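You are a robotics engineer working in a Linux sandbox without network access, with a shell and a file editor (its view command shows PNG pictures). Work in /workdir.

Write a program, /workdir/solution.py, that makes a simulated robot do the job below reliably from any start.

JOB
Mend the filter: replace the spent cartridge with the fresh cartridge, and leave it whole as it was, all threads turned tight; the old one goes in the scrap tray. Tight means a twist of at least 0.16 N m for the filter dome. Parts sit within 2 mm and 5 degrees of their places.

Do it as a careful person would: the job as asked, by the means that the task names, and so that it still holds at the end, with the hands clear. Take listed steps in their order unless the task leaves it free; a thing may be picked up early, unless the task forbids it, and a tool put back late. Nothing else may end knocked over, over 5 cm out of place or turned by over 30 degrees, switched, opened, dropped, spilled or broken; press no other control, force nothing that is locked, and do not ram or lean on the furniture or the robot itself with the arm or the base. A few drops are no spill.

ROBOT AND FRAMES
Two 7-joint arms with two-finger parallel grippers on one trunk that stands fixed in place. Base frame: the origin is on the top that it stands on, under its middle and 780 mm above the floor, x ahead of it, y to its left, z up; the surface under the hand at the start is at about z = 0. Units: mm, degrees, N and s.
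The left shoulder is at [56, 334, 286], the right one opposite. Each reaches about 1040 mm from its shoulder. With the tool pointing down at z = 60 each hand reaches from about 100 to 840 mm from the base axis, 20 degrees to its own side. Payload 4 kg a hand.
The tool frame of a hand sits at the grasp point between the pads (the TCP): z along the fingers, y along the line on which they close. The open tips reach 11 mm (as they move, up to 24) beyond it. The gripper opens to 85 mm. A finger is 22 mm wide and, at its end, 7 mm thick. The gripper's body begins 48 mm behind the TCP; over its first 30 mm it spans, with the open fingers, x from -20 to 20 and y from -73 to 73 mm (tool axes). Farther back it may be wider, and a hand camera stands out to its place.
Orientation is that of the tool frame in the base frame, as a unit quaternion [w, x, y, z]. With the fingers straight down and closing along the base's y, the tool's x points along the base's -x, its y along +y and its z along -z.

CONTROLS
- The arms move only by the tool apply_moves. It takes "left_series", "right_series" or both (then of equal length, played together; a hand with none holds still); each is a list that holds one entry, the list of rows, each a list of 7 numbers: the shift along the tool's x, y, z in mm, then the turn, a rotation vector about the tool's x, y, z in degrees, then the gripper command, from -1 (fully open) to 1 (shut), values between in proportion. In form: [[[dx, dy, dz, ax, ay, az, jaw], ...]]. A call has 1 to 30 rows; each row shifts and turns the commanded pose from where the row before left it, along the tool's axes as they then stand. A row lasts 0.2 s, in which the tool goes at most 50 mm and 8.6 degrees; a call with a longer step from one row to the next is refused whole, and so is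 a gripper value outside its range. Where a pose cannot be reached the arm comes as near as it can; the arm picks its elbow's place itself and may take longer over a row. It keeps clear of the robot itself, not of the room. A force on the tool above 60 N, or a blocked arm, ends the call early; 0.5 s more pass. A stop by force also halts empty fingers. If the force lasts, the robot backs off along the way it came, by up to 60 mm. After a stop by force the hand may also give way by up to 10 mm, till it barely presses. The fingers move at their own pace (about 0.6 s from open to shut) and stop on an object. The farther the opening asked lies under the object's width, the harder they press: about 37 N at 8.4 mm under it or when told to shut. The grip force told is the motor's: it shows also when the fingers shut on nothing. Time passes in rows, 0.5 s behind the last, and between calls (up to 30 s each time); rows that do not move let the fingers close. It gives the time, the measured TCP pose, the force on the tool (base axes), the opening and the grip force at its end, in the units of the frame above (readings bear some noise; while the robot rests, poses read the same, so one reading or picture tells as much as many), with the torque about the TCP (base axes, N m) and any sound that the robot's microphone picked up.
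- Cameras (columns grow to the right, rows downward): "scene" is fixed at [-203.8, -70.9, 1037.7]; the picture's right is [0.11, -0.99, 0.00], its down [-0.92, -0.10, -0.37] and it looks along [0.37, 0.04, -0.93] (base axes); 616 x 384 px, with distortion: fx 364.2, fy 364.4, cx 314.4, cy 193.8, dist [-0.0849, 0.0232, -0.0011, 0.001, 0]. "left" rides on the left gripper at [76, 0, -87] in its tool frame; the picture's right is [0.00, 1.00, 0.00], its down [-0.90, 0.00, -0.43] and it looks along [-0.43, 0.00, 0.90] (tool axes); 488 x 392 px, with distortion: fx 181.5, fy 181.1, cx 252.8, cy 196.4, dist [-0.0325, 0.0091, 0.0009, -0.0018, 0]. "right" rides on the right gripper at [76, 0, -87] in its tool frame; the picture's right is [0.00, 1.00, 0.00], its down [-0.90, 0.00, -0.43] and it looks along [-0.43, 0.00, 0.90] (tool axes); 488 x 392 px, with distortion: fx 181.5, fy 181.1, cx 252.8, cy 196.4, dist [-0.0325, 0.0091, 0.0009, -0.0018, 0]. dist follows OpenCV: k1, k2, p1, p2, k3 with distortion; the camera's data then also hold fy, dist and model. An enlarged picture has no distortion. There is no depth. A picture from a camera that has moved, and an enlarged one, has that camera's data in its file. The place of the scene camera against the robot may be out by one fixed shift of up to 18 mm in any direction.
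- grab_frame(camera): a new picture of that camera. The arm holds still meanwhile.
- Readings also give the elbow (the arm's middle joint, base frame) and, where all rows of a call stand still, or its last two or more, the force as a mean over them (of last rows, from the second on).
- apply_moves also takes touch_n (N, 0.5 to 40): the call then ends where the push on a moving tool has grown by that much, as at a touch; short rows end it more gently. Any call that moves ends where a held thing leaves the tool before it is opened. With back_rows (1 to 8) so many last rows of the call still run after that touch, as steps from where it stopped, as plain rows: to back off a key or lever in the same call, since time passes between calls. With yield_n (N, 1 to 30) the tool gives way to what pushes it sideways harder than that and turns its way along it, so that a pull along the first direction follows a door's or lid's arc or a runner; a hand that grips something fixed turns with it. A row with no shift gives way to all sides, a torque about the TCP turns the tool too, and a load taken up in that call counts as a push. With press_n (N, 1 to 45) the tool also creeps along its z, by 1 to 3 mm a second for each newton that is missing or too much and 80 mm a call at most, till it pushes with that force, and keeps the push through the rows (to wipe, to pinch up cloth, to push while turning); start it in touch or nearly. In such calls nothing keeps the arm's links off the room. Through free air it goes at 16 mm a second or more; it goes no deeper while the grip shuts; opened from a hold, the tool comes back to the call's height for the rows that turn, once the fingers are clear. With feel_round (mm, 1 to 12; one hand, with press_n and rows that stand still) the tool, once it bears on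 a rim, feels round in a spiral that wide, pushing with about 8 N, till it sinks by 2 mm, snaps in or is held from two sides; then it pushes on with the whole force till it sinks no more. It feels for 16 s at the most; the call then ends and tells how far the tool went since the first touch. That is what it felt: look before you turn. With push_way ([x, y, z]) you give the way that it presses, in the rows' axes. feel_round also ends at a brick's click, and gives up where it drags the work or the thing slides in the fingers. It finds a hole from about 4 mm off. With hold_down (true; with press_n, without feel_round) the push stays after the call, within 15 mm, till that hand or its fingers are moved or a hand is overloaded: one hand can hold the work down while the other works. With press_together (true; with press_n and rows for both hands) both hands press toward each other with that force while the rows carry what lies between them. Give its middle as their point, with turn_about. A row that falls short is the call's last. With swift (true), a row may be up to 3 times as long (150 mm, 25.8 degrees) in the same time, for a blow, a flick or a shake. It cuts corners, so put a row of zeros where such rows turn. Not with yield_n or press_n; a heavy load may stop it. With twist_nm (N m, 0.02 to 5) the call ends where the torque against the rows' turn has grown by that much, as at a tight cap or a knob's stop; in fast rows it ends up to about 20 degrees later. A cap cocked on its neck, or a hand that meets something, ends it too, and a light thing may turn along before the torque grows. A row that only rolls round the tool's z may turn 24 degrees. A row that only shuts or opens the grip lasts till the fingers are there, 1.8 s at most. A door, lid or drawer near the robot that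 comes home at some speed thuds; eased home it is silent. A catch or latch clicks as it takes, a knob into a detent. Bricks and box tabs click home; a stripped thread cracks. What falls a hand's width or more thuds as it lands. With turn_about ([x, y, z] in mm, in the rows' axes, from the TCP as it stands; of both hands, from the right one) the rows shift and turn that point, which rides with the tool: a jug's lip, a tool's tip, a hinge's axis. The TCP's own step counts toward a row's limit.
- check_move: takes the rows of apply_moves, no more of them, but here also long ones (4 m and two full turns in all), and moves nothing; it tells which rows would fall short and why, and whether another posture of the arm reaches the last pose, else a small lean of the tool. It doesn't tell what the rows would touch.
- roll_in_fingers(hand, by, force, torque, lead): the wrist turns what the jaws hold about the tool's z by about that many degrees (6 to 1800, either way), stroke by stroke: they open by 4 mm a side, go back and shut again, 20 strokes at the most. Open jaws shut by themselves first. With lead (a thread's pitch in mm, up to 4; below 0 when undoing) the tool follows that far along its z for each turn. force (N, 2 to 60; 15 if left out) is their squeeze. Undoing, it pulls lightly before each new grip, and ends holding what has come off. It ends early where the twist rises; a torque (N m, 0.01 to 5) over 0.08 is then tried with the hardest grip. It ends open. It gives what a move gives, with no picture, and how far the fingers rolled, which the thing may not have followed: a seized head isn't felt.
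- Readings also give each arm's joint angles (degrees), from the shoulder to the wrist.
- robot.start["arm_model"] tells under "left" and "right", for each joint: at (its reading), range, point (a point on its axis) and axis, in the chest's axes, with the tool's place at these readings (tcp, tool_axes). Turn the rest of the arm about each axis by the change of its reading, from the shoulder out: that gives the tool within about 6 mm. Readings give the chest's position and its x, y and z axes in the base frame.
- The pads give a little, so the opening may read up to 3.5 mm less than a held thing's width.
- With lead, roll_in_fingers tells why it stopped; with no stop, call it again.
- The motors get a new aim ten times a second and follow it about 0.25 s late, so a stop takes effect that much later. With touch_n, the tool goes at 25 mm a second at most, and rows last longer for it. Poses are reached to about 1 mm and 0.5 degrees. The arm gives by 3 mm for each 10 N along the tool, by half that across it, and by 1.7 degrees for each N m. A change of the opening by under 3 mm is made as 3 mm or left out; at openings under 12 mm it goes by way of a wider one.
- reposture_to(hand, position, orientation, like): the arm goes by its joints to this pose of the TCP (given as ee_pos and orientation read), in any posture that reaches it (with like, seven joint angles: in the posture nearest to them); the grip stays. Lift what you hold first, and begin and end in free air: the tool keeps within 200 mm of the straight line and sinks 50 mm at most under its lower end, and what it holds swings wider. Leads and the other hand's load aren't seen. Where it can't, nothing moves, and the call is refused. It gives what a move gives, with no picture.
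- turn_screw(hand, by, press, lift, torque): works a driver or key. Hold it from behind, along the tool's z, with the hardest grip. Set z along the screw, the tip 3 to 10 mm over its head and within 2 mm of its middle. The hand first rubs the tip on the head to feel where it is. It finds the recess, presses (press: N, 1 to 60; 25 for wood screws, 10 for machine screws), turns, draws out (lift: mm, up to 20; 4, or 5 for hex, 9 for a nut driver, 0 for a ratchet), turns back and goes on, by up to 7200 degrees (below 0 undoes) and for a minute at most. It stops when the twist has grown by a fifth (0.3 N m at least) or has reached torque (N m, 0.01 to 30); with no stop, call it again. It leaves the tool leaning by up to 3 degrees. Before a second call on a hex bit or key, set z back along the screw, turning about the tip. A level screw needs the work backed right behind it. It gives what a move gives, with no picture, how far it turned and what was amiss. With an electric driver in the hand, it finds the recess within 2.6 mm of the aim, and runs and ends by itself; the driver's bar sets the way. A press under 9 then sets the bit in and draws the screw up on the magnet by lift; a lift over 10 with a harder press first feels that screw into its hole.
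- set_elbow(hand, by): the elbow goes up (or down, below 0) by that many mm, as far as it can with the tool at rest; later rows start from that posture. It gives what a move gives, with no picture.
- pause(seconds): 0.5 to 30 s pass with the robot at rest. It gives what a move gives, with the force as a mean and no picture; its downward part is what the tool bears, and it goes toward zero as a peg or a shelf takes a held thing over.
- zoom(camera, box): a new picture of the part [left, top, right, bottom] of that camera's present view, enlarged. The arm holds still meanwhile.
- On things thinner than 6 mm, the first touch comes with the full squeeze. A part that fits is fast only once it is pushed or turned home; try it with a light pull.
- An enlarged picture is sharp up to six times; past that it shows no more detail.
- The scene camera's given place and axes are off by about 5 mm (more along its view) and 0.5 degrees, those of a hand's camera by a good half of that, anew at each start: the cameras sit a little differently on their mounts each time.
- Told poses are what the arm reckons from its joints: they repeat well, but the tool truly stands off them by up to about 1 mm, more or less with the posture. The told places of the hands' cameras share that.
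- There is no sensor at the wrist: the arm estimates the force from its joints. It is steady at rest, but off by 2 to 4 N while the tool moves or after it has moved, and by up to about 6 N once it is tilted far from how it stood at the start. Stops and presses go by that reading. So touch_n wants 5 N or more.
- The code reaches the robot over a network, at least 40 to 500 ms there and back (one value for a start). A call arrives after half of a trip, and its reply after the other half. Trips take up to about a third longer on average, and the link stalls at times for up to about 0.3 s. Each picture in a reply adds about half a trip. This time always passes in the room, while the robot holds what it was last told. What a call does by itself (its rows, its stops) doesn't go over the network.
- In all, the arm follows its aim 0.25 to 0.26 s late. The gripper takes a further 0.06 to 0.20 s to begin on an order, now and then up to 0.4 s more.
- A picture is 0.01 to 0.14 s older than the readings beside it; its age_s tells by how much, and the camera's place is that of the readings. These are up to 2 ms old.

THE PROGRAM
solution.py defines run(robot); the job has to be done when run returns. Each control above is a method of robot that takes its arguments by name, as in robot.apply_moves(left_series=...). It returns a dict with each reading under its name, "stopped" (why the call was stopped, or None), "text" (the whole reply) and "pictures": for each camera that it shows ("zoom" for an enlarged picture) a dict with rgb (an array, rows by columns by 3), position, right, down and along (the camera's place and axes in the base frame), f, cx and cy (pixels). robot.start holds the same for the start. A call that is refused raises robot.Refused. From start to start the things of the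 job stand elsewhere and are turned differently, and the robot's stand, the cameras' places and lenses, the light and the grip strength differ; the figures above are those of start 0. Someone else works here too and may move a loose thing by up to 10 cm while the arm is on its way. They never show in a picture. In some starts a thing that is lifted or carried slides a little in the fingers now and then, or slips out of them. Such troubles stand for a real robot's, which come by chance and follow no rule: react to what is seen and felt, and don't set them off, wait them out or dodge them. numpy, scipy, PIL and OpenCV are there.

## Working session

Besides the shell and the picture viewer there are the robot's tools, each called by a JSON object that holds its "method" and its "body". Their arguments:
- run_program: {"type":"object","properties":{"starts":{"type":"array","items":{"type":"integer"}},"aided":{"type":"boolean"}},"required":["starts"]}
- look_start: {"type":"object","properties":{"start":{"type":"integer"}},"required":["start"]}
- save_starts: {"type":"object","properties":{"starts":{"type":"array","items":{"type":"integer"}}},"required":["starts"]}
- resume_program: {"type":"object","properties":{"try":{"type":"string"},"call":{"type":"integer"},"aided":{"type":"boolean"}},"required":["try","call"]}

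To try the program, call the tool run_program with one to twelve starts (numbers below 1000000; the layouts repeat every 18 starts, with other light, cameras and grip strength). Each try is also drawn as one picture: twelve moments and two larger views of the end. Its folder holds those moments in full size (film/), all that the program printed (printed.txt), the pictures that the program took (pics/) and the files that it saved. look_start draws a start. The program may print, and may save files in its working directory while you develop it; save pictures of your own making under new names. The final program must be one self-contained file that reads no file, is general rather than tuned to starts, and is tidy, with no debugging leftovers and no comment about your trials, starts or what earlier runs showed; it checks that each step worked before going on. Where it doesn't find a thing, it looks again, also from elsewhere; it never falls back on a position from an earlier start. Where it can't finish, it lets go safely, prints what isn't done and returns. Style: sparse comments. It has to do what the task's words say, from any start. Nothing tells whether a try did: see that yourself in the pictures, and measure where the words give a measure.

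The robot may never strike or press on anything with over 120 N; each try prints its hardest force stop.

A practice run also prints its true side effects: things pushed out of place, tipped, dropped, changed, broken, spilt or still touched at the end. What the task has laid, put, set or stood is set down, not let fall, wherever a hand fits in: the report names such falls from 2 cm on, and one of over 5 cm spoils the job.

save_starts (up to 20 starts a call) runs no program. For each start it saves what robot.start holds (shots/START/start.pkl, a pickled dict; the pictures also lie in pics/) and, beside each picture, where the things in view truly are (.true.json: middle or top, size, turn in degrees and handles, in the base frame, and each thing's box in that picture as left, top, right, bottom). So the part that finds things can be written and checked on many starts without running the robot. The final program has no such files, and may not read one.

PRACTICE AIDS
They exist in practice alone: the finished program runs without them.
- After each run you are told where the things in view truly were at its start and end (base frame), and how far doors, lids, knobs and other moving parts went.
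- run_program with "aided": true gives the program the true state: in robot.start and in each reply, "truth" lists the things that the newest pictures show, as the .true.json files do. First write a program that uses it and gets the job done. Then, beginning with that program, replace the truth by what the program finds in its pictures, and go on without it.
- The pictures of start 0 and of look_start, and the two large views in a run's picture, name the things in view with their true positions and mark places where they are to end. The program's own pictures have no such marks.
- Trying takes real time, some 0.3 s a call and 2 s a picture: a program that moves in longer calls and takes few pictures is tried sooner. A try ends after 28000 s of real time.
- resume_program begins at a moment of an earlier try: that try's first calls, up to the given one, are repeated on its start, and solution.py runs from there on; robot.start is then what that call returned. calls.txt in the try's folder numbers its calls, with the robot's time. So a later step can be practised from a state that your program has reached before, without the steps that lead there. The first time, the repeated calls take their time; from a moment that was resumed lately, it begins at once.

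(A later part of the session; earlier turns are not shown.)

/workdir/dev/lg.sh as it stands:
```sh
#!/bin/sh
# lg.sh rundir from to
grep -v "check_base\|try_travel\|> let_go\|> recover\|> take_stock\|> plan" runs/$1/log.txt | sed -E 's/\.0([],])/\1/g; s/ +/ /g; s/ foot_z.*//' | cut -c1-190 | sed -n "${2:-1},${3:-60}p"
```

{"method": "run_program", "body": {"starts": [13,38,44,45,46,47,51], "aided": true}}

```text
start 13: the program ran to its end; ended at 1177 s after 978 calls; force stops 0; side effects: none; picture: runs/029_start13/film.png
truly, at the start (base frame, mm): fresh cartridge middle [172.0, -173.0, 31.0], turned -135.0 degrees; filter dome middle [117.0, -5.0, 79.0], turned -90.0 degrees; filter scrap top [87.0, 200.0, 4.0], turned -90.0 degrees; measuring jug middle [560.0, 220.0, 73.0], turned 78.0 degrees; rinsing bowl middle [320.0, 220.0, 40.0], turned -90.0 degrees; funnel middle [555.0, 10.0, 63.0], turned -65.0 degrees; filter leaflet middle [357.0, -245.0, 115.0], turned -90.0 degrees; kitchen scale middle [335.0, 15.0, 9.0], turned -86.0 degrees; cleaner plug middle [648.0, -350.0, 150.0], turned -90.0 degrees; kitchen scale tare button middle [253.0, -46.0, 19.0], slid to -0.0 (shut 0.0, open 2.0); cleaner lid middle [498.0, -500.0, 124.0], turned to -0.0 degrees (shut 0.0, open 95.0); cleaner cord middle [616.0, -377.0, 36.0]; scrap tray middle [87.0, 200.0, 14.0], turned -90.0 degrees; filter base middle [117.0, 6.0, 19.0], turned -90.0 degrees
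truly, at the end (base frame, mm): filter dome middle [117.0, -6.0, 79.0], turned 81.0 degrees; spent cartridge middle [85.0, 182.0, 35.0], turned -66.0 degrees; filter scrap top [87.0, 200.0, 4.0], turned -90.0 degrees; cleaner lid middle [498.0, -500.0, 124.0], turned to -0.0 degrees (shut 0.0, open 95.0); filter base middle [117.0, 5.0, 19.0], turned -92.0 degrees; kitchen scale tare button middle [253.0, -46.0, 19.0], slid to -0.0 (shut 0.0, open 2.0); cleaner plug middle [648.0, -350.0, 150.0], turned -90.0 degrees; bottle cap middle [470.0, -700.0, 143.0], turned -90.0 degrees; cleaner power button middle [402.0, -525.0, 59.0], slid to -0.0 (shut 0.0, open 2.0); cartridge stand middle [97.0, -175.0, 9.0], turned -90.0 degrees; ultrasonic cleaner middle [490.0, -500.0, 61.0], turned -90.0 degrees; kitchen scale middle [335.0, 15.0, 9.0], turned -86.0 degrees; scrap tray middle [87.0, 200.0, 14.0], turned -90.0 degrees; wide tarry glass bowl middle [300.0, -490.0, 27.0], turned -90.0 degrees; monitor plug middle [648.0, -720.0, 150.0], turned -90.0 degrees; bottle of cleaning alcohol middle [470.0, -700.0, 74.0], turned -90.0 degrees
truly, parts that move: kitchen scale tare button slides from 0 (shut) to 2 (open) mm: -0 at the start, -0 to -0 on the way, -0 at the end; cleaner lid turns from 0 (shut) to 95 (open) degrees: -0 at the start, -0 to -0 on the way, -0 at the end; cleaner power button slides from 0 (shut) to 2 (open) mm: -0 at the start, -0 to -0 on the way, -0 at the end
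404 Setback: the fresh cartridge is not where it was seen
464 Setback: the fresh cartridge slipped out of the fingers (on purpose)
1176 Done: the fresh cartridge is in, the dome is tight, and the spent cartridge is in the tray.

start 38: the program ran to its end; ended at 824 s after 680 calls; force stops 0; side effects: none; picture: runs/029_start38/film.png
truly, at the start (base frame, mm): fresh cartridge middle [0.0, -254.0, 31.0], turned -170.0 degrees; filter dome middle [117.0, -5.0, 79.0], turned -90.0 degrees; filter scrap top [87.0, 200.0, 4.0], turned -90.0 degrees; measuring jug middle [560.0, 220.0, 73.0], turned 78.0 degrees; cleaner plug middle [648.0, -350.0, 150.0], turned -90.0 degrees; rinsing bowl middle [320.0, 220.0, 40.0], turned -90.0 degrees; filter leaflet middle [357.0, -245.0, 115.0], turned -90.0 degrees; cleaner lid middle [498.0, -500.0, 124.0], turned to -0.0 degrees (shut 0.0, open 95.0); funnel middle [555.0, 10.0, 63.0], turned -65.0 degrees; kitchen scale middle [335.0, 15.0, 9.0], turned -86.0 degrees; cleaner cord middle [616.0, -377.0, 36.0]; ultrasonic cleaner middle [490.0, -500.0, 61.0], turned -90.0 degrees; cleaner power button middle [402.0, -525.0, 59.0], slid to -0.0 (shut 0.0, open 2.0); kitchen scale tare button middle [253.0, -46.0, 19.0], slid to -0.0 (shut 0.0, open 2.0); wide tarry glass bowl middle [300.0, -490.0, 27.0], turned -90.0 degrees; tarry glass downstem middle [238.0, -404.0, 8.0], turned -97.0 degrees
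truly, at the end (base frame, mm): filter dome middle [118.0, -5.0, 79.0], turned 43.0 degrees; spent cartridge middle [96.0, 189.0, 35.0], turned -94.0 degrees; filter scrap top [87.0, 200.0, 4.0], turned -90.0 degrees; cleaner lid middle [498.0, -500.0, 124.0], turned to -0.0 degrees (shut 0.0, open 95.0); filter base middle [118.0, 6.0, 19.0], turned -92.0 degrees; kitchen scale tare button middle [253.0, -46.0, 19.0], slid to -0.0 (shut 0.0, open 2.0); cleaner plug middle [648.0, -350.0, 150.0], turned -90.0 degrees; bottle cap middle [470.0, -700.0, 143.0], turned -90.0 degrees; cartridge stand middle [97.0, -175.0, 9.0], turned -90.0 degrees; ultrasonic cleaner middle [490.0, -500.0, 61.0], turned -90.0 degrees; kitchen scale middle [335.0, 15.0, 9.0], turned -86.0 degrees; scrap tray middle [87.0, 200.0, 14.0], turned -90.0 degrees; wide tarry glass bowl middle [300.0, -490.0, 27.0], turned -90.0 degrees; monitor plug middle [648.0, -720.0, 150.0], turned -90.0 degrees; bottle of cleaning alcohol middle [470.0, -700.0, 74.0], turned -90.0 degrees; cleaner cord middle [616.0, -377.0, 36.0]
truly, parts that move: cleaner lid turns from 0 (shut) to 95 (open) degrees: -0 at the start, -0 to -0 on the way, -0 at the end; cleaner power button slides from 0 (shut) to 2 (open) mm: -0 at the start, -0 to -0 on the way, -0 at the end; kitchen scale tare button slides from 0 (shut) to 2 (open) mm: -0 at the start, -0 to -0 on the way, -0 at the end; glass cleaner bottle trigger turns from 0 (shut) to 20 (open) degrees: -0 at the start, -0 to -0 on the way, -0 at the end
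824 Done: the fresh cartridge is in, the dome is tight, and the spent cartridge is in the tray.

start 44: the program ran to its end; ended at 911 s after 702 calls; force stops 0; side effects: none; picture: runs/029_start44/film.png
truly, at the start (base frame, mm): fresh cartridge middle [120.0, -260.0, 31.0], turned 79.0 degrees; filter dome middle [117.0, -5.0, 79.0], turned -90.0 degrees; filter scrap top [87.0, 200.0, 4.0], turned -90.0 degrees; cleaner plug middle [648.0, -350.0, 150.0], turned -90.0 degrees; filter leaflet middle [357.0, -245.0, 115.0], turned -90.0 degrees; cleaner lid middle [498.0, -500.0, 124.0], turned to -0.0 degrees (shut 0.0, open 95.0); cleaner cord middle [616.0, -377.0, 36.0]; ultrasonic cleaner middle [490.0, -500.0, 61.0], turned -90.0 degrees; measuring jug middle [560.0, 220.0, 73.0], turned 78.0 degrees; rinsing bowl middle [320.0, 220.0, 40.0], turned -90.0 degrees; wide tarry glass bowl middle [300.0, -490.0, 27.0], turned -90.0 degrees; funnel middle [555.0, 10.0, 63.0], turned -65.0 degrees; tarry glass downstem middle [238.0, -404.0, 8.0], turned -97.0 degrees; kitchen scale middle [335.0, 15.0, 9.0], turned -86.0 degrees; kitchen scale tare button middle [253.0, -46.0, 19.0], slid to -0.0 (shut 0.0, open 2.0); sooty glass bowl middle [270.0, -550.0, 27.0], turned -90.0 degrees
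truly, at the end (base frame, mm): filter dome middle [118.0, -6.0, 79.0], turned 76.0 degrees; spent cartridge middle [88.0, 181.0, 35.0], turned -33.0 degrees; filter scrap top [87.0, 200.0, 4.0], turned -90.0 degrees; cleaner lid middle [498.0, -500.0, 124.0], turned to -0.0 degrees (shut 0.0, open 95.0); filter base middle [119.0, 5.0, 19.0], turned -92.0 degrees; kitchen scale tare button middle [253.0, -46.0, 19.0], slid to -0.0 (shut 0.0, open 2.0); cleaner plug middle [648.0, -350.0, 150.0], turned -90.0 degrees; bottle cap middle [470.0, -700.0, 143.0], turned -90.0 degrees; cartridge stand middle [97.0, -175.0, 9.0], turned -90.0 degrees; ultrasonic cleaner middle [490.0, -500.0, 61.0], turned -90.0 degrees; kitchen scale middle [335.0, 15.0, 9.0], turned -86.0 degrees; scrap tray middle [87.0, 200.0, 14.0], turned -90.0 degrees; wide tarry glass bowl middle [300.0, -490.0, 27.0], turned -90.0 degrees; monitor plug middle [648.0, -720.0, 150.0], turned -90.0 degrees; bottle of cleaning alcohol middle [470.0, -700.0, 74.0], turned -90.0 degrees; rinsing bowl middle [320.0, 220.0, 40.0], turned -90.0 degrees
truly, parts that move: cleaner lid turns from 0 (shut) to 95 (open) degrees: -0 at the start, -0 to -0 on the way, -0 at the end; kitchen scale tare button slides from 0 (shut) to 2 (open) mm: -0 at the start, -0 to -0 on the way, -0 at the end
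910 Done: the fresh cartridge is in, the dome is tight, and the spent cartridge is in the tray.

start 45: the program ran to its end; ended at 774 s after 546 calls; force stops 0; side effects: none; picture: runs/029_start45/film.png
truly, at the start (base frame, mm): fresh cartridge middle [28.0, -241.0, 31.0], turned -103.0 degrees; filter dome middle [117.0, -5.0, 79.0], turned -90.0 degrees; filter scrap top [87.0, 200.0, 4.0], turned -90.0 degrees; cleaner plug middle [648.0, -350.0, 150.0], turned -90.0 degrees; filter leaflet middle [357.0, -245.0, 115.0], turned -90.0 degrees; measuring jug middle [560.0, 220.0, 73.0], turned 78.0 degrees; cleaner lid middle [498.0, -500.0, 124.0], turned to -0.0 degrees (shut 0.0, open 95.0); funnel middle [555.0, 10.0, 63.0], turned -65.0 degrees; rinsing bowl middle [320.0, 220.0, 40.0], turned -90.0 degrees; kitchen scale middle [335.0, 15.0, 9.0], turned -86.0 degrees; cleaner cord middle [616.0, -377.0, 36.0]; ultrasonic cleaner middle [490.0, -500.0, 61.0], turned -90.0 degrees; cleaner power button middle [402.0, -525.0, 59.0], slid to -0.0 (shut 0.0, open 2.0); wide tarry glass bowl middle [300.0, -490.0, 27.0], turned -90.0 degrees; kitchen scale tare button middle [253.0, -46.0, 19.0], slid to -0.0 (shut 0.0, open 2.0); tarry glass downstem middle [238.0, -404.0, 8.0], turned -97.0 degrees
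truly, at the end (base frame, mm): fresh cartridge middle [117.0, -5.0, 53.0], turned 39.0 degrees; brass screen middle [208.0, 41.0, 12.0], turned 25.0 degrees; filter dome middle [188.0, -95.0, 59.0], turned 112.0 degrees; spent cartridge middle [79.0, 183.0, 35.0], turned -20.0 degrees; filter scrap top [87.0, 200.0, 4.0], turned -90.0 degrees; kitchen scale tare button middle [253.0, -46.0, 19.0], slid to -0.0 (shut 0.0, open 2.0); kitchen scale middle [335.0, 15.0, 9.0], turned -86.0 degrees; filter base middle [117.0, 6.0, 19.0], turned -90.0 degrees; rinsing bowl middle [320.0, 220.0, 40.0], turned -90.0 degrees; cartridge stand middle [97.0, -175.0, 9.0], turned -90.0 degrees; scrap tray middle [87.0, 200.0, 14.0], turned -90.0 degrees; filter leaflet middle [357.0, -245.0, 115.0], turned -90.0 degrees; funnel middle [555.0, 10.0, 63.0], turned -65.0 degrees; measuring jug middle [560.0, 220.0, 73.0], turned 78.0 degrees
truly, parts that move: cleaner lid turns from 0 (shut) to 95 (open) degrees: -0 at the start, -0 to -0 on the way, -0 at the end; cleaner power button slides from 0 (shut) to 2 (open) mm: -0 at the start, -0 to -0 on the way, -0 at the end; kitchen scale tare button slides from 0 (shut) to 2 (open) mm: -0 at the start, -0 to -0 on the way, -0 at the end; top desk drawer unit drawer slides from 0 (shut) to 405 (open) mm: 0 at the start, 0 to 0 on the way, 0 at the end; glass cleaner bottle trigger turns from 0 (shut) to 20 (open) degrees: -0 at the start, -0 to -0 on the way, -0 at the end
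328 Setback: the brass screen slipped out of the fingers
475 Setback: the fingers missed the fresh cartridge
589 Setback: the fingers missed the brass screen
635 Setback: the fingers missed the brass screen
680 Setback: the fingers missed the brass screen
725 Setback: the fingers missed the brass screen
768 Setback: the fingers missed the brass screen
774 Not done: the brass screen is not on the fresh cartridge; the dome is not screwed back on

start 46: the program ran to its end; ended at 974 s after 836 calls; force stops 0; side effects: none; picture: runs/029_start46/film.png
truly, at the start (base frame, mm): fresh cartridge middle [5.0, -205.0, 31.0], turned 99.0 degrees; filter dome middle [117.0, -5.0, 79.0], turned -90.0 degrees; filter scrap top [87.0, 200.0, 4.0], turned -90.0 degrees; cleaner plug middle [648.0, -350.0, 150.0], turned -90.0 degrees; filter leaflet middle [357.0, -245.0, 115.0], turned -90.0 degrees; measuring jug middle [560.0, 220.0, 73.0], turned 78.0 degrees; rinsing bowl middle [320.0, 220.0, 40.0], turned -90.0 degrees; cleaner lid middle [498.0, -500.0, 124.0], turned to -0.0 degrees (shut 0.0, open 95.0); funnel middle [555.0, 10.0, 63.0], turned -65.0 degrees; cleaner cord middle [616.0, -377.0, 36.0]; kitchen scale middle [335.0, 15.0, 9.0], turned -86.0 degrees; ultrasonic cleaner middle [490.0, -500.0, 61.0], turned -90.0 degrees; cleaner power button middle [402.0, -525.0, 59.0], slid to -0.0 (shut 0.0, open 2.0); kitchen scale tare button middle [253.0, -46.0, 19.0], slid to -0.0 (shut 0.0, open 2.0); wide tarry glass bowl middle [300.0, -490.0, 27.0], turned -90.0 degrees; tarry glass downstem middle [238.0, -404.0, 8.0], turned -97.0 degrees
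truly, at the end (base frame, mm): filter dome middle [118.0, -6.0, 79.0], turned 36.0 degrees; spent cartridge middle [88.0, 182.0, 35.0], turned -64.0 degrees; filter scrap top [87.0, 200.0, 4.0], turned -90.0 degrees; cleaner lid middle [498.0, -500.0, 124.0], turned to -0.0 degrees (shut 0.0, open 95.0); filter base middle [119.0, 5.0, 19.0], turned -94.0 degrees; kitchen scale tare button middle [253.0, -46.0, 19.0], slid to -0.0 (shut 0.0, open 2.0); cleaner plug middle [648.0, -350.0, 150.0], turned -90.0 degrees; bottle cap middle [470.0, -700.0, 143.0], turned -90.0 degrees; cartridge stand middle [97.0, -175.0, 9.0], turned -90.0 degrees; ultrasonic cleaner middle [490.0, -500.0, 61.0], turned -90.0 degrees; kitchen scale middle [335.0, 15.0, 9.0], turned -86.0 degrees; scrap tray middle [87.0, 200.0, 14.0], turned -90.0 degrees; wide tarry glass bowl middle [300.0, -490.0, 27.0], turned -90.0 degrees; monitor plug middle [648.0, -720.0, 150.0], turned -90.0 degrees; rinsing bowl middle [320.0, 220.0, 40.0], turned -90.0 degrees; cleaner cord middle [616.0, -377.0, 36.0]
truly, parts that move: cleaner lid turns from 0 (shut) to 95 (open) degrees: -0 at the start, -0 to -0 on the way, -0 at the end; cleaner power button slides from 0 (shut) to 2 (open) mm: -0 at the start, -0 to -0 on the way, -0 at the end; kitchen scale tare button slides from 0 (shut) to 2 (open) mm: -0 at the start, -0 to -0 on the way, -0 at the end; glass cleaner bottle trigger turns from 0 (shut) to 20 (open) degrees: -0 at the start, -0 to -0 on the way, -0 at the end
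973 Done: the fresh cartridge is in, the dome is tight, and the spent cartridge is in the tray.

start 47: the program ran to its end; ended at 1191 s after 801 calls; force stops 0; side effects: none; picture: runs/029_start47/film.png
truly, at the start (base frame, mm): fresh cartridge middle [23.0, -240.0, 31.0], turned -98.0 degrees; filter dome middle [117.0, -5.0, 79.0], turned -90.0 degrees; filter scrap top [87.0, 200.0, 4.0], turned -90.0 degrees; cleaner plug middle [648.0, -350.0, 150.0], turned -90.0 degrees; filter leaflet middle [357.0, -245.0, 115.0], turned -90.0 degrees; cleaner lid middle [498.0, -500.0, 124.0], turned to -0.0 degrees (shut 0.0, open 95.0); measuring jug middle [560.0, 220.0, 73.0], turned 78.0 degrees; funnel middle [555.0, 10.0, 63.0], turned -65.0 degrees; cleaner cord middle [616.0, -377.0, 36.0]; kitchen scale middle [335.0, 15.0, 9.0], turned -86.0 degrees; ultrasonic cleaner middle [490.0, -500.0, 61.0], turned -90.0 degrees; rinsing bowl middle [320.0, 220.0, 40.0], turned -90.0 degrees; wide tarry glass bowl middle [300.0, -490.0, 27.0], turned -90.0 degrees; tarry glass downstem middle [238.0, -404.0, 8.0], turned -97.0 degrees; kitchen scale tare button middle [253.0, -46.0, 19.0], slid to -0.0 (shut 0.0, open 2.0); sooty glass bowl middle [270.0, -550.0, 27.0], turned -90.0 degrees
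truly, at the end (base frame, mm): filter dome middle [116.0, -4.0, 79.0], turned 85.0 degrees; spent cartridge middle [96.0, 186.0, 35.0], turned -76.0 degrees; filter scrap top [87.0, 200.0, 4.0], turned -90.0 degrees; cleaner lid middle [498.0, -500.0, 124.0], turned to -0.0 degrees (shut 0.0, open 95.0); filter base middle [116.0, 7.0, 19.0], turned -91.0 degrees; kitchen scale tare button middle [253.0, -46.0, 19.0], slid to -0.0 (shut 0.0, open 2.0); cleaner plug middle [648.0, -350.0, 150.0], turned -90.0 degrees; bottle cap middle [470.0, -700.0, 143.0], turned -90.0 degrees; cartridge stand middle [97.0, -175.0, 9.0], turned -90.0 degrees; ultrasonic cleaner middle [490.0, -500.0, 61.0], turned -90.0 degrees; kitchen scale middle [335.0, 15.0, 9.0], turned -86.0 degrees; scrap tray middle [87.0, 200.0, 14.0], turned -90.0 degrees; wide tarry glass bowl middle [300.0, -490.0, 27.0], turned -90.0 degrees; monitor plug middle [648.0, -720.0, 150.0], turned -90.0 degrees; rinsing bowl middle [320.0, 220.0, 40.0], turned -90.0 degrees; bottle of cleaning alcohol middle [470.0, -700.0, 74.0], turned -90.0 degrees
truly, parts that move: cleaner lid turns from 0 (shut) to 95 (open) degrees: -0 at the start, -0 to -0 on the way, -0 at the end; kitchen scale tare button slides from 0 (shut) to 2 (open) mm: -0 at the start, -0 to -0 on the way, -0 at the end; glass cleaner bottle trigger turns from 0 (shut) to 20 (open) degrees: -0 at the start, -0 to -0 on the way, -0 at the end
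1191 Done: the fresh cartridge is in, the dome is tight, and the spent cartridge is in the tray.

start 51: the program ran to its end; ended at 974 s after 727 calls; force stops 0; side effects: none; picture: runs/029_start51/film.png
truly, at the start (base frame, mm): fresh cartridge middle [-4.0, -247.0, 31.0], turned 170.0 degrees; filter dome middle [117.0, -5.0, 79.0], turned -90.0 degrees; filter scrap top [87.0, 200.0, 4.0], turned -90.0 degrees; cleaner plug middle [648.0, -350.0, 150.0], turned -90.0 degrees; filter leaflet middle [357.0, -245.0, 115.0], turned -90.0 degrees; measuring jug middle [560.0, 220.0, 73.0], turned 78.0 degrees; funnel middle [555.0, 10.0, 63.0], turned -65.0 degrees; cleaner lid middle [498.0, -500.0, 124.0], turned to -0.0 degrees (shut 0.0, open 95.0); kitchen scale middle [335.0, 15.0, 9.0], turned -86.0 degrees; rinsing bowl middle [320.0, 220.0, 40.0], turned -90.0 degrees; cleaner cord middle [616.0, -377.0, 36.0]; ultrasonic cleaner middle [490.0, -500.0, 61.0], turned -90.0 degrees; kitchen scale tare button middle [253.0, -46.0, 19.0], slid to -0.0 (shut 0.0, open 2.0); wide tarry glass bowl middle [300.0, -490.0, 27.0], turned -90.0 degrees; tarry glass downstem middle [238.0, -404.0, 8.0], turned -97.0 degrees; sooty glass bowl middle [270.0, -550.0, 27.0], turned -90.0 degrees
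truly, at the end (base frame, mm): fresh cartridge middle [-15.0, -306.0, 31.0], turned 171.0 degrees; brass screen middle [178.0, 55.0, 12.0], turned -96.0 degrees; filter dome middle [185.0, -75.0, 59.0], turned 68.0 degrees; spent cartridge middle [84.0, 181.0, 35.0], turned -53.0 degrees; filter scrap top [87.0, 200.0, 4.0], turned -90.0 degrees; scrap tray middle [87.0, 200.0, 14.0], turned -90.0 degrees; filter base middle [117.0, 6.0, 19.0], turned -90.0 degrees; kitchen scale tare button middle [253.0, -46.0, 19.0], slid to -0.0 (shut 0.0, open 2.0); rinsing bowl middle [320.0, 220.0, 40.0], turned -90.0 degrees; kitchen scale middle [335.0, 15.0, 9.0], turned -86.0 degrees; cartridge stand middle [97.0, -175.0, 9.0], turned -90.0 degrees; measuring jug middle [560.0, 220.0, 73.0], turned 78.0 degrees
truly, parts that move: cleaner lid turns from 0 (shut) to 95 (open) degrees: -0 at the start, -0 to -0 on the way, -0 at the end; kitchen scale tare button slides from 0 (shut) to 2 (open) mm: -0 at the start, -0 to -0 on the way, -0 at the end; glass cleaner bottle trigger turns from 0 (shut) to 20 (open) degrees: -0 at the start, -0 to -0 on the way, -0 at the end; cleaner power button slides from 0 (shut) to 2 (open) mm: -0 at the start, -0 to -0 on the way, -0 at the end
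414 Setback: the fresh cartridge is not where it was seen
520 Setback: the fresh cartridge is not where it was seen
556 Setback: neither hand could take the fresh cartridge where it was
672 Setback: the fresh cartridge is not where it was seen
693 Setback: neither hand could take the fresh cartridge where it was
786 Setback: the fresh cartridge is not where it was seen
804 Setback: neither hand could take the fresh cartridge where it was
835 Setback: neither hand could take the fresh cartridge where it was
969 Setback: the fresh cartridge is not where it was seen
974 Not done: the fresh cartridge is not in the filter; the brass screen is not on the fresh cartridge; the dome is not scre
```

```bash
cd /workdir; grep -n "PRINT" runs/029_start45/log.txt | cut -c1-100; n=$(grep -v "check_base\|try_travel\|> let_go\|> recover\|> take_stock\|> plan" runs/029_start45/log.txt | grep -n "screen slipped" | cut -d: -f1); dev/lg.sh 029_start45 $((n-6)) $((n+70))
```

```text
81:  328 PRINT Setback: the brass screen slipped out of the fingers
126:  475 PRINT Setback: the fingers missed the fresh cartridge
164:  589 PRINT Setback: the fingers missed the brass screen
181:  635 PRINT Setback: the fingers missed the brass screen
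198:  680 PRINT Setback: the fingers missed the brass screen
215:  725 PRINT Setback: the fingers missed the brass screen
232:  768 PRINT Setback: the fingers missed the brass screen
234:  774 PRINT Not done: the brass screen is not on the fresh cartridge; the dome is not screwed ba
 304 < plan = (aside, [117.9, -4.9, 111, 0, 0, 29.4], load(slant 0 foot [ 0. 0. 34.])) 
 312 - sight brass [117.9, -4.9, 77] [0, 0, 1] True = (0.10, [117.5, -4.9, 77], [0, 0, 1]) TRUE mid [117, -5, 89] tilt 0
 317 - feel [117.5, -4.9, 111, 0, 0, 29.4] 10 5 = False [117.4, -5.1, 110.9, 0, 0.1, 29.3] F [-1.2, -1.2, -0.9]
 323 < take = aside 
 323 > put aside
 326 stopped: stopped in row 4 (right hand): the held thing left the tool; the commanded pose is now the measured one
 328 PRINT Setback: the brass screen slipped out of the fingers
 338 - sight brass [117.5, -4.8, 77] [0, 0, 1] = (-0.60, [117.5, -4.8, 77], [0, 0, 1]) TRUE mid [208, 41, 12] tilt 127
 340 - sight spent [117.5, -4.8, 22] [0, 0, 1] = (0.30, [117.6, -4.7, 22], [0, 0, 1]) TRUE mid [117, -5, 53] tilt 0
 340 > search brass
 347 - sight brass [205.2, 43.9, -0] [0, 0, 1] = (0.22, [201.7, 48.6, 19.6], [0.49, -0.63, -0.6]) TRUE mid [208, 41, 12] tilt 127
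 347 > take spent tray
 347 < plan = (tray, [117.6, -4.7, 78, 0, 0, -20.6], load(slant 0 foot [ 0. 0. 56.])) 
 356 - sight spent [117.6, -4.7, 22] [0, 0, 1] True = (0.32, [117.8, -5.4, 22], [0, 0, 1]) TRUE mid [117, -5, 53] tilt 0
 362 - feel [117.8, -5.4, 78, 0, 0, -20.6] 10 5 = False [117.7, -5.6, 78.3, -0.1, 0.1, -20.6] F [0.1, -0.6, 0.9]
 368 < take = tray 
 368 > put tray
 377 - look_in_hand = None load(slant 0 foot [-0. 0. 53.5]) foot [79.3, 182.5, 46.4] TRUE mid [79, 183, 79] tilt 1
 377 > lower [79.4, 182.9, 4] 47.41 tray
 382 - feel [79.4, 182.9, 79.5, 0, 0, 47.4] 8 5 = False [79.4, 182.2, 79, 0.3, 0, 47.6] F [-0.1, -0.4, -0.9]
 393 - feel [79.4, 182.9, 47.5, 0, 0, 47.4] 6 2.50 = True [79.3, 182.7, 56.4, 0, 0, 47.2] F [-0.3, 0.1, 0.1]
 394 - look_in_hand = None load(slant 0 foot [-0. 0. 53.4]) foot [79.4, 182.8, 3] TRUE mid [79, 183, 35] tilt 1
 399 - sight spent [79.4, 182.7, 2.9] [-0, 0, 1] = (0.27, [80, 183.4, 4], [0, 0, 1]) TRUE mid [79, 183, 35] tilt 0
 399 > take fresh seat
 412 - swing (450, -470, 380) (-20, 14, 0, 74, 0, 92) = None j [-21, 13, -2, 77, 0, 89, 19] [449.7, -470.4, 379.4, 0, 0.2, -0]
 419 - swing (150, 0, 380) (70, 5, 0, 88, 0, 87) = None j [69, 4, -5, 88, 0, 87, -74] [150.1, 0.1, 380, 0.1, 0.1, -0.2]
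 419 > calibrate
 443 mount left [-3.3, 0.3, -5.5, -0.1, -0.1, 0] 0.94 [116.8, -4.7, 0] -90.4
 443 < plan = (seat, [28.3, -238.8, 55.7, 0, 15, -242.6], load(slant -15 foot [12.2 -0. 54.4])) 
 460 - sight fresh [29.4, -240.9, 0] [-0, 0, 1] False = (0.20, [28.5, -241, 0], [0, 0, 1]) TRUE mid [28, -241, 31] tilt 0
 466 - feel [27.4, -239, 55.7, 0, 15, -242.6] 10 5 = False [26.8, -239.3, 55.7, -0.1, 15.2, -242.6] F [-0.2, -1.1, 0.3]
 475 PRINT Setback: the fingers missed the fresh cartridge
 491 - sight fresh [116.8, -4.6, 22] [0, 0, 1] = (-0.23, [119.7, -11, 22], [0, 0, 1]) TRUE mid [6, -194, 31] tilt 0
 491 > search fresh
 499 - sight fresh [4.8, -191.7, 0] [0, 0, 1] = (0.15, [4.6, -192.2, 0], [0, 0, 1]) TRUE mid [6, -194, 31] tilt 0
 501 - sight fresh [132.7, -2.1, 38] [0, 0, 1] = (-0.03, [127.5, -4.1, 18], [0, 0, 1]) TRUE mid [6, -194, 31] tilt 0
 503 - sight fresh [247.2, 26.7, 0] [0, 0, 1] = (-0.31, [245.7, 28.1, 0], [0, 0, 1]) TRUE mid [6, -194, 31] tilt 0
 503 > take fresh seat
 503 < plan = (seat, [4.6, -192.2, 56, 0, 0, -175.6], load(slant 0 foot [ 0. 0. 56.])) 
 511 - sight fresh [4.6, -192.2, 0] [0, 0, 1] False = (0.23, [6.2, -193.4, 0], [0, 0, 1]) TRUE mid [6, -194, 31] tilt 0
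 522 - feel [6.2, -193.4, 56, 0, 0, -175.6] 10 5 = False [5.9, -193.5, 56, 0.3, -0.1, -175.3] F [0.5, -0.6, 1.2]
 526 < take = seat 
 526 > put seat
 537 - look_in_hand = None load(slant -0 foot [-0. -0. 55.2]) foot [116.8, -4.7, 55.3] TRUE mid [117, -5, 87] tilt 0
 537 > lower [116.9, -4.9, 22] -29.81 seat
 544 - feel [116.9, -4.9, 67.2, 0, 0, -29.8] 6 2.50 = True [116.2, -4, 76.6, 0.1, 0, -29.9] F [0.5, -1.4, 0.3]
 545 - look_in_hand = None load(slant -0 foot [-0. -0. 55.3]) foot [116.7, -5, 21.3] TRUE mid [117, -5, 53] tilt 0
 552 - sight fresh [116.8, -4.7, 22] [0, 0, 1] = (0.20, [116.7, -5.3, 22], [0, 0, 1]) TRUE mid [117, -5, 53] tilt 0
 552 > take brass seat
 569 - swing (450, 470, 380) (-20, 14, 0, 74, 0, 92) = None j [-18, 13, 2, 77, 0, 89, 20] [450, 470, 380.2, 0, -0.1, -0.2]
 576 - swing (150, 0, 380) (70, 5, 0, 88, 0, 87) = None j [64, 4, -10, 88, 0, 87, -75] [150, -0.2, 379.7, 0, 0.1, 0.1]
 576 < plan = (clear, [207.7, 40.8, 28, 0, 15, -52.2], load(slant 112 foot [-7.4 -0. 10.7])) 
 584 - sight brass [201.7, 48.6, 19.6] [0.49, -0.63, -0.6] False = (0.07, [203.1, 48.7, 19.6], [0.53, -0.6, -0.6]) TRUE mid [208, 41, 12] tilt 127
 589 - feel [209.7, 41.3, 28, 0, 15, -48.4] 10 5 = True [213.4, 39.6, 40.3, 0.6, 15, -48.8] F [-0.1, -0.9, 0.2]
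 589 PRINT Setback: the fingers missed the brass screen
 602 - sight brass [117.7, -4.7, 77] [0, 0, 1] = (-0.60, [117.7, -4.7, 77], [0, 0, 1]) TRUE mid [208, 41, 12] tilt 127
 603 - sight fresh [117.7, -4.7, 22] [0, 0, 1] = (0.21, [117.9, -5.4, 22], [0, 0, 1]) TRUE mid [117, -5, 53] tilt 0
 603 > search brass
 610 - sight brass [206.3, 43.7, 0] [0, 0, 1] = (0.22, [201.8, 48.9, 19.6], [0.49, -0.63, -0.6]) TRUE mid [208, 41, 12] tilt 127
 610 > take brass seat
 610 < plan = (clear, [200.9, 49.9, 28.3, 0, -30, -52], load(slant 157 foot [-3.1 0. 8.2])) 
 624 - sight brass [201.8, 48.9, 19.6] [0.49, -0.63, -0.6] False = (0.16, [203.5, 48.4, 19.6], [0.43, -0.67, -0.6]) TRUE mid [208, 41, 12] tilt 127
 635 - feel [202.8, 49.6, 28.3, 0, -30, -57.7] 10 5 = True [198.8, 55.4, 41.1, 0.4, -29.9, -57.4] F [-3, 0.5, 1]
 635 PRINT Setback: the fingers missed the brass screen
 647 - sight brass [117.5, -4.9, 77] [0, 0, 1] = (-0.60, [117.5, -4.9, 77], [0, 0, 1]) TRUE mid [208, 41, 12] tilt 127
 649 - sight fresh [117.5, -4.9, 22] [0, 0, 1] = (0.22, [117.6, -5.5, 22], [0, 0, 1]) TRUE mid [117, -5, 53] tilt 0
 649 > search brass
 656 - sight brass [206.2, 44.1, 0] [0, 0, 1] = (0.22, [201.9, 48.7, 19.6], [0.49, -0.63, -0.6]) TRUE mid [208, 41, 12] tilt 127
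 656 > take brass seat
 656 < plan = (clear, [207.9, 40.9, 28, 0, 15, -52.6], load(slant 112 foot [-7.4 0. 10.7])) 
 668 - sight brass [201.9, 48.7, 19.6] [0.49, -0.63, -0.6] False = (0.05, [203.1, 48.6, 19.6], [0.53, -0.6, -0.6]) TRUE mid [208, 41, 12] tilt 127
 680 - feel [209.7, 41.2, 28, 0, 15, -48.2] 10 5 = True [214.1, 40, 39.6, 0.8, 14.8, -48] F [-1.7, -1.8, 1.6]
 680 PRINT Setback: the fingers missed the brass screen
 692 - sight brass [117.5, -4.8, 77] [0, 0, 1] = (-0.60, [117.5, -4.8, 77], [0, 0, 1]) TRUE mid [208, 41, 12] tilt 127
 693 - sight fresh [117.5, -4.8, 22] [0, 0, 1] = (0.20, [117.6, -5.5, 22], [0, 0, 1]) TRUE mid [117, -5, 53] tilt 0
 693 > search brass
 700 - sight brass [206.2, 43.6, 0] [0, 0, 1] = (0.23, [201.7, 48.8, 19.6], [0.49, -0.63, -0.6]) TRUE mid [208, 41, 12] tilt 127
```

View /workdir/runs/029_start45/film.png

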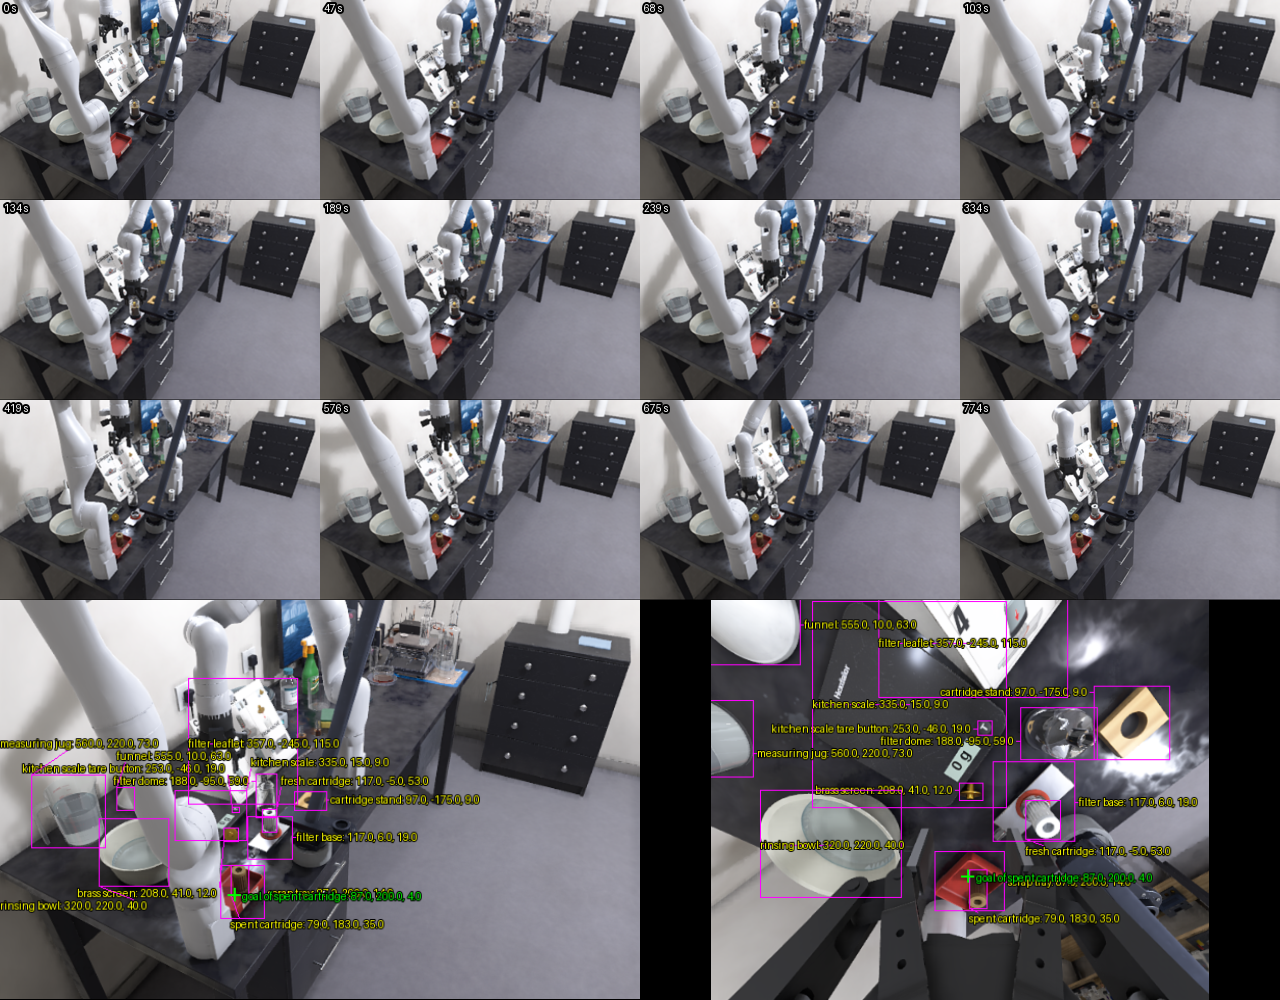

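```bash
cd /workdir; n=$(grep -v "check_base\|try_travel\|> let_go\|> recover\|> take_stock\|> plan" runs/029_start51/log.txt | grep -n "> take fresh" | head -1 | cut -d: -f1); dev/lg.sh 029_start51 $((n)) $((n+75))
```

```text
 360 > take fresh seat
 372 - swing (450, -470, 380) (-20, 14, 0, 74, 0, 92) = None j [-20, 13, -1, 77, 0, 88, 19] [449.9, -469.9, 379.7, 0, -0.1, -0]
 378 - swing (150, 0, 380) (70, 5, 0, 88, 0, 87) = None j [64, 4, -11, 88, 0, 87, -75] [149.7, 0.1, 380.2, 0, 0.1, -0]
 378 > calibrate
 400 mount left [-2.8, -1.6, 1.7, -0.1, 0.1, 0.1] 0.94 [117, -3.8, 0] -89.9
 400 < plan = (seat, [-6.3, -245.2, 55.7, 0, 15, -195.9], load(slant -15 foot [12.2 0. 54.4])) 
 414 - sight fresh [-4.1, -245.9, 0] [0, -0, 1] False = (-0.43, [-11.9, -238.9, 0], [0, 0, 1]) TRUE mid [-15, -306, 31] tilt 0
 414 PRINT Setback: the fresh cartridge is not where it was seen
 428 - sight fresh [117.1, -3.6, 22] [0, 0, 1] = (-0.24, [119.5, -11.1, 22], [0, 0, 1]) TRUE mid [-15, -306, 31] tilt 0
 428 > search fresh
 435 - sight fresh [135, -2.3, 38] [0, 0, 1] = (-0.00, [126.4, -3.5, 18], [0, 0, 1]) TRUE mid [-15, -306, 31] tilt 0
 437 - sight fresh [250.1, -7.7, 0] [0, 0, 1] = (-0.31, [248.1, -9.4, 0], [0, 0, 1]) TRUE mid [-15, -306, 31] tilt 0
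 439 - sight fresh [247.2, 28.8, 0] [0, 0, 1] = (-0.32, [247.2, 30.6, 0], [0, 0, 1]) TRUE mid [-15, -306, 31] tilt 0
 446 - sight fresh [339.9, -72.1, 16] [0, 1, 0] = (-0.25, [337.5, -10.2, 16], [-0, -1, 0]) TRUE mid [-15, -306, 31] tilt 0
 448 - sight fresh [84.4, -51.1, 16] [1, 0, 0] = (-0.04, [88.1, -48.7, 34], [1, 0.01, 0]) TRUE mid [-15, -306, 31] tilt 0
 449 - sight fresh [290.6, -326.6, 16] [0.87, 0.5, 0] = (-0.20, [289.8, -328.6, 16], [0.89, 0.45, 0]) TRUE mid [-15, -306, 31] tilt 0
 456 - sight fresh [128.7, -11.7, 38] [0, 0, 1] = (0.05, [123.4, -9.6, 18], [0, 0, 1]) TRUE mid [-15, -306, 31] tilt 0
 457 - sight fresh [293.9, -57.3, 0] [0, 0, 1] = (-0.35, [296.7, -58.7, 0], [0, 0, 1]) TRUE mid [-15, -306, 31] tilt 0
 459 - sight fresh [342.1, -98.4, 0] [0, 0, 1] = (-0.10, [334.5, -128.7, 34], [-0.01, 1, 0]) TRUE mid [-15, -306, 31] tilt 0
 469 - sight fresh [117.3, -5.3, 54] [-0, -1, 0] = (-0.00, [110.2, -4.7, 34], [0, -1, 0]) TRUE mid [-15, -306, 31] tilt 0
 471 - sight fresh [83.8, -50.1, 16] [1, 0, 0] = (-0.00, [83.9, -51, 34], [1, -0, 0]) TRUE mid [-15, -306, 31] tilt 0
 472 - sight fresh [84.7, 36.1, 34] [1, 0, 0] = (-0.04, [82.1, 43.6, 16], [1, 0, 0]) TRUE mid [-15, -306, 31] tilt 0
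 480 - sight fresh [131.8, 9.3, 38] [0, 0, 1] = (0.02, [125.3, 4.2, 18], [0, 0, 1]) TRUE mid [-15, -306, 31] tilt 0
 481 - sight fresh [243.2, 27.4, 0] [0, 0, 1] = (-0.35, [242.2, 26.4, 0], [0, 0, 1]) TRUE mid [-15, -306, 31] tilt 0
 483 - sight fresh [125.5, -1.7, 38] [0, 0, 1] = (0.02, [126.5, 2.7, 18], [0, 0, 1]) TRUE mid [-15, -306, 31] tilt 0
 494 - sight fresh [120.3, -4, 54] [0, 1, 0] = (0.13, [110.4, -1.8, 34], [0.01, 1, 0]) TRUE mid [-15, -306, 31] tilt 0
 495 - sight fresh [85.2, -43.9, 34] [1, 0, 0] = (-0.00, [85.3, -44.5, 34], [1, 0, 0]) TRUE mid [-15, -306, 31] tilt 0
 497 - sight fresh [246, -19.8, 16] [0, 1, 0] = (-0.07, [240.4, -20.9, 34], [-0.03, 1, 0]) TRUE mid [-15, -306, 31] tilt 0
 497 > take fresh seat
 508 - swing (450, 470, 380) (-20, 14, 0, 74, 0, 92) = None j [-19, 14, 0, 76, 0, 89, 20] [450.4, 470, 379.8, -0.1, 0.2, -0.2]
 514 - swing (150, 0, 380) (70, 5, 0, 88, 0, 87) = None j [69, 3, -5, 89, 0, 86, -74] [149.6, 0.2, 379.6, 0.2, 0.1, 0]
 514 < plan = (aside, [111, 52.3, 46.3, 0, 30, 89.4], load(slant 60 foot [-40.7 0. 37.7])) 
 520 - sight fresh [110.4, -1.8, 34] [0.01, 1, -0] False = (-0.28, [105.4, 39.8, 16], [-0, -1, -0]) TRUE mid [-15, -306, 31] tilt 0
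 520 PRINT Setback: the fresh cartridge is not where it was seen
 530 - sight fresh [116.7, -4.6, 22] [0, 0, 1] = (-0.26, [118.2, 1.5, 22], [0, 0, 1]) TRUE mid [-15, -306, 31] tilt 0
 530 > search fresh
 538 - sight fresh [-1.1, -282.9, 18] [0, 0, 1] = (0.28, [-14.7, -304.2, 0], [0, 0, 1]) TRUE mid [-15, -306, 31] tilt 0
 539 - sight fresh [134.8, -4.1, 38] [0, 0, 1] = (0.02, [126.5, -4.5, 18], [0, 0, 1]) TRUE mid [-15, -306, 31] tilt 0
 541 - sight fresh [250, -9.1, 0] [0, 0, 1] = (-0.35, [250.5, -10.2, 0], [0, 0, 1]) TRUE mid [-15, -306, 31] tilt 0
 541 > take fresh seat
 549 - swing (450, -470, 380) (-20, 14, 0, 74, 0, 92) = None j [-18, 13, 1, 77, 0, 89, 20] [450.3, -469.8, 379.6, 0.1, 0, -0.3]
 556 - swing (150, 0, 380) (70, 5, 0, 88, 0, 87) = None j [63, 4, -11, 88, 0, 86, -75] [150.1, -0.5, 380.2, -0.2, -0.1, -0.1]
 556 PRINT Setback: neither hand could take the fresh cartridge where it was
 579 - sight fresh [117.1, -3.6, 22] [0, 0, 1] = (-0.28, [123.1, -3.9, 22], [0, 0, 1]) TRUE mid [-15, -306, 31] tilt 0
 579 > search fresh
 585 - sight fresh [134.8, -1.5, 38] [0, 0, 1] = (-0.00, [127.7, -3.3, 18], [0, 0, 1]) TRUE mid [-15, -306, 31] tilt 0
 586 - sight fresh [247, 29.6, 0] [0, 0, 1] = (-0.32, [247.2, 30.7, 0], [0, 0, 1]) TRUE mid [-15, -306, 31] tilt 0
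 588 - sight fresh [249.9, -6.9, 0] [0, 0, 1] = (-0.31, [248.2, -9.3, 0], [0, 0, 1]) TRUE mid [-15, -306, 31] tilt 0
 596 - sight fresh [333.2, -69.2, 34] [0, 1, 0] = (-0.23, [337.1, -10.3, 16], [0, -1, 0]) TRUE mid [-15, -306, 31] tilt 0
 598 - sight fresh [86.3, 41.3, 34] [1, 0, 0] = (-0.07, [87.6, 41.7, 34], [1, 0, 0]) TRUE mid [-15, -306, 31] tilt 0
 599 - sight fresh [84.2, -50.3, 16] [1, 0, 0] = (-0.06, [83.7, -52, 16], [1, 0.01, 0]) TRUE mid [-15, -306, 31] tilt 0
 606 - sight fresh [125.4, -8.6, 18] [0, 0, 1] = (0.04, [123.5, -9.5, 18], [0, 0, 1]) TRUE mid [-15, -306, 31] tilt 0
 608 - sight fresh [294, -59.2, 0] [0, 0, 1] = (-0.37, [294, -58.1, 0], [0, 0, 1]) TRUE mid [-15, -306, 31] tilt 0
 609 - sight fresh [118.6, -49.7, 18] [0, 0, 1] = (0.01, [83.7, -51, 34], [1, -0.01, 0]) TRUE mid [-15, -306, 31] tilt 0
 618 - sight fresh [117.3, -4.9, 54] [-0, -1, 0] = (-0.07, [83.3, -35.7, 16], [1, -0.02, 0]) TRUE mid [-15, -306, 31] tilt 0
 619 - sight fresh [83.9, -52.2, 16] [1, 0, 0] = (-0.01, [83.6, -51.1, 34], [1, -0, 0]) TRUE mid [-15, -306, 31] tilt 0
 621 - sight fresh [407.9, -138.7, 16] [0, 1, 0] = (-0.08, [395.6, -137.7, 34], [-0.01, 1, 0]) TRUE mid [-15, -306, 31] tilt 0
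 628 - sight fresh [131.2, 9.7, 38] [0, 0, 1] = (0.02, [125.2, 4.3, 18], [0, 0, 1]) TRUE mid [-15, -306, 31] tilt 0
 630 - sight fresh [242.5, 27.7, 0] [0, 0, 1] = (-0.36, [242.2, 24.4, 0], [0, 0, 1]) TRUE mid [-15, -306, 31] tilt 0
 631 - sight fresh [117.3, 42.5, 0] [0, 0, 1] = (-0.07, [83.2, 44.6, 16], [1, 0, 0]) TRUE mid [-15, -306, 31] tilt 0
 641 - sight fresh [119.6, -3.7, 54] [0, 1, 0] = (0.14, [110.5, -1.8, 34], [0.01, 1, 0]) TRUE mid [-15, -306, 31] tilt 0
 643 - sight fresh [245.3, -19.5, 16] [0, 1, 0] = (-0.08, [240.3, -20.8, 34], [-0.03, 1, 0]) TRUE mid [-15, -306, 31] tilt 0
 645 - sight fresh [84.5, -43.5, 34] [1, 0, 0] = (-0.01, [84.3, -44.1, 34], [1, -0, 0]) TRUE mid [-15, -306, 31] tilt 0
 651 - sight fresh [244, -0.9, 0] [0, 0, 1] = (-0.24, [244.1, -31.3, 34], [-0.12, 0.99, 0]) TRUE mid [-15, -306, 31] tilt 0
 652 - sight fresh [301.7, -145.3, 0] [0, 0, 1] = (-0.17, [330.9, -145.9, 16], [-1, 0.01, 0]) TRUE mid [-15, -306, 31] tilt 0
 661 - sight fresh [410.7, -115.4, 16] [-0.26, 0.97, 0] = (-0.23, [402.8, -119, 16], [-0.06, 1, 0]) TRUE mid [-15, -306, 31] tilt 0
 663 - sight fresh [314.2, -192, 16] [0, 1, 0] = (0.08, [307.1, -191.8, 34], [0, 1, 0]) TRUE mid [-15, -306, 31] tilt 0
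 664 - sight fresh [86.1, -56.9, 34] [1, 0, 0] = (-0.04, [87.9, -55.9, 34], [1, 0.01, 0]) TRUE mid [-15, -306, 31] tilt 0
 664 > take fresh seat
 664 < plan = (clear, [307.2, -144.8, 44, 0, 0, -90.1], load(slant -90 foot [47. -0. 10.])) 
 672 - sight fresh [307.1, -191.8, 34] [0, 1, 0] False = (-0.23, [309.4, -177.1, 16], [0.05, 1, 0]) TRUE mid [-15, -306, 31] tilt 0
 672 PRINT Setback: the fresh cartridge is not where it was seen
 682 - sight fresh [117.1, -3.7, 22] [0, 0, 1] = (-0.24, [119.3, -11.4, 22], [0, 0, 1]) TRUE mid [-15, -306, 31] tilt 0
 682 > search fresh
 689 - sight fresh [134, -2.2, 38] [0, 0, 1] = (-0.00, [126.4, -3.4, 18], [0, 0, 1]) TRUE mid [-15, -306, 31] tilt 0
 691 - sight fresh [-3.9, -283, 18] [0, 0, 1] = (0.29, [-13.9, -303.5, 0], [0, 0, 1]) TRUE mid [-15, -306, 31] tilt 0
```

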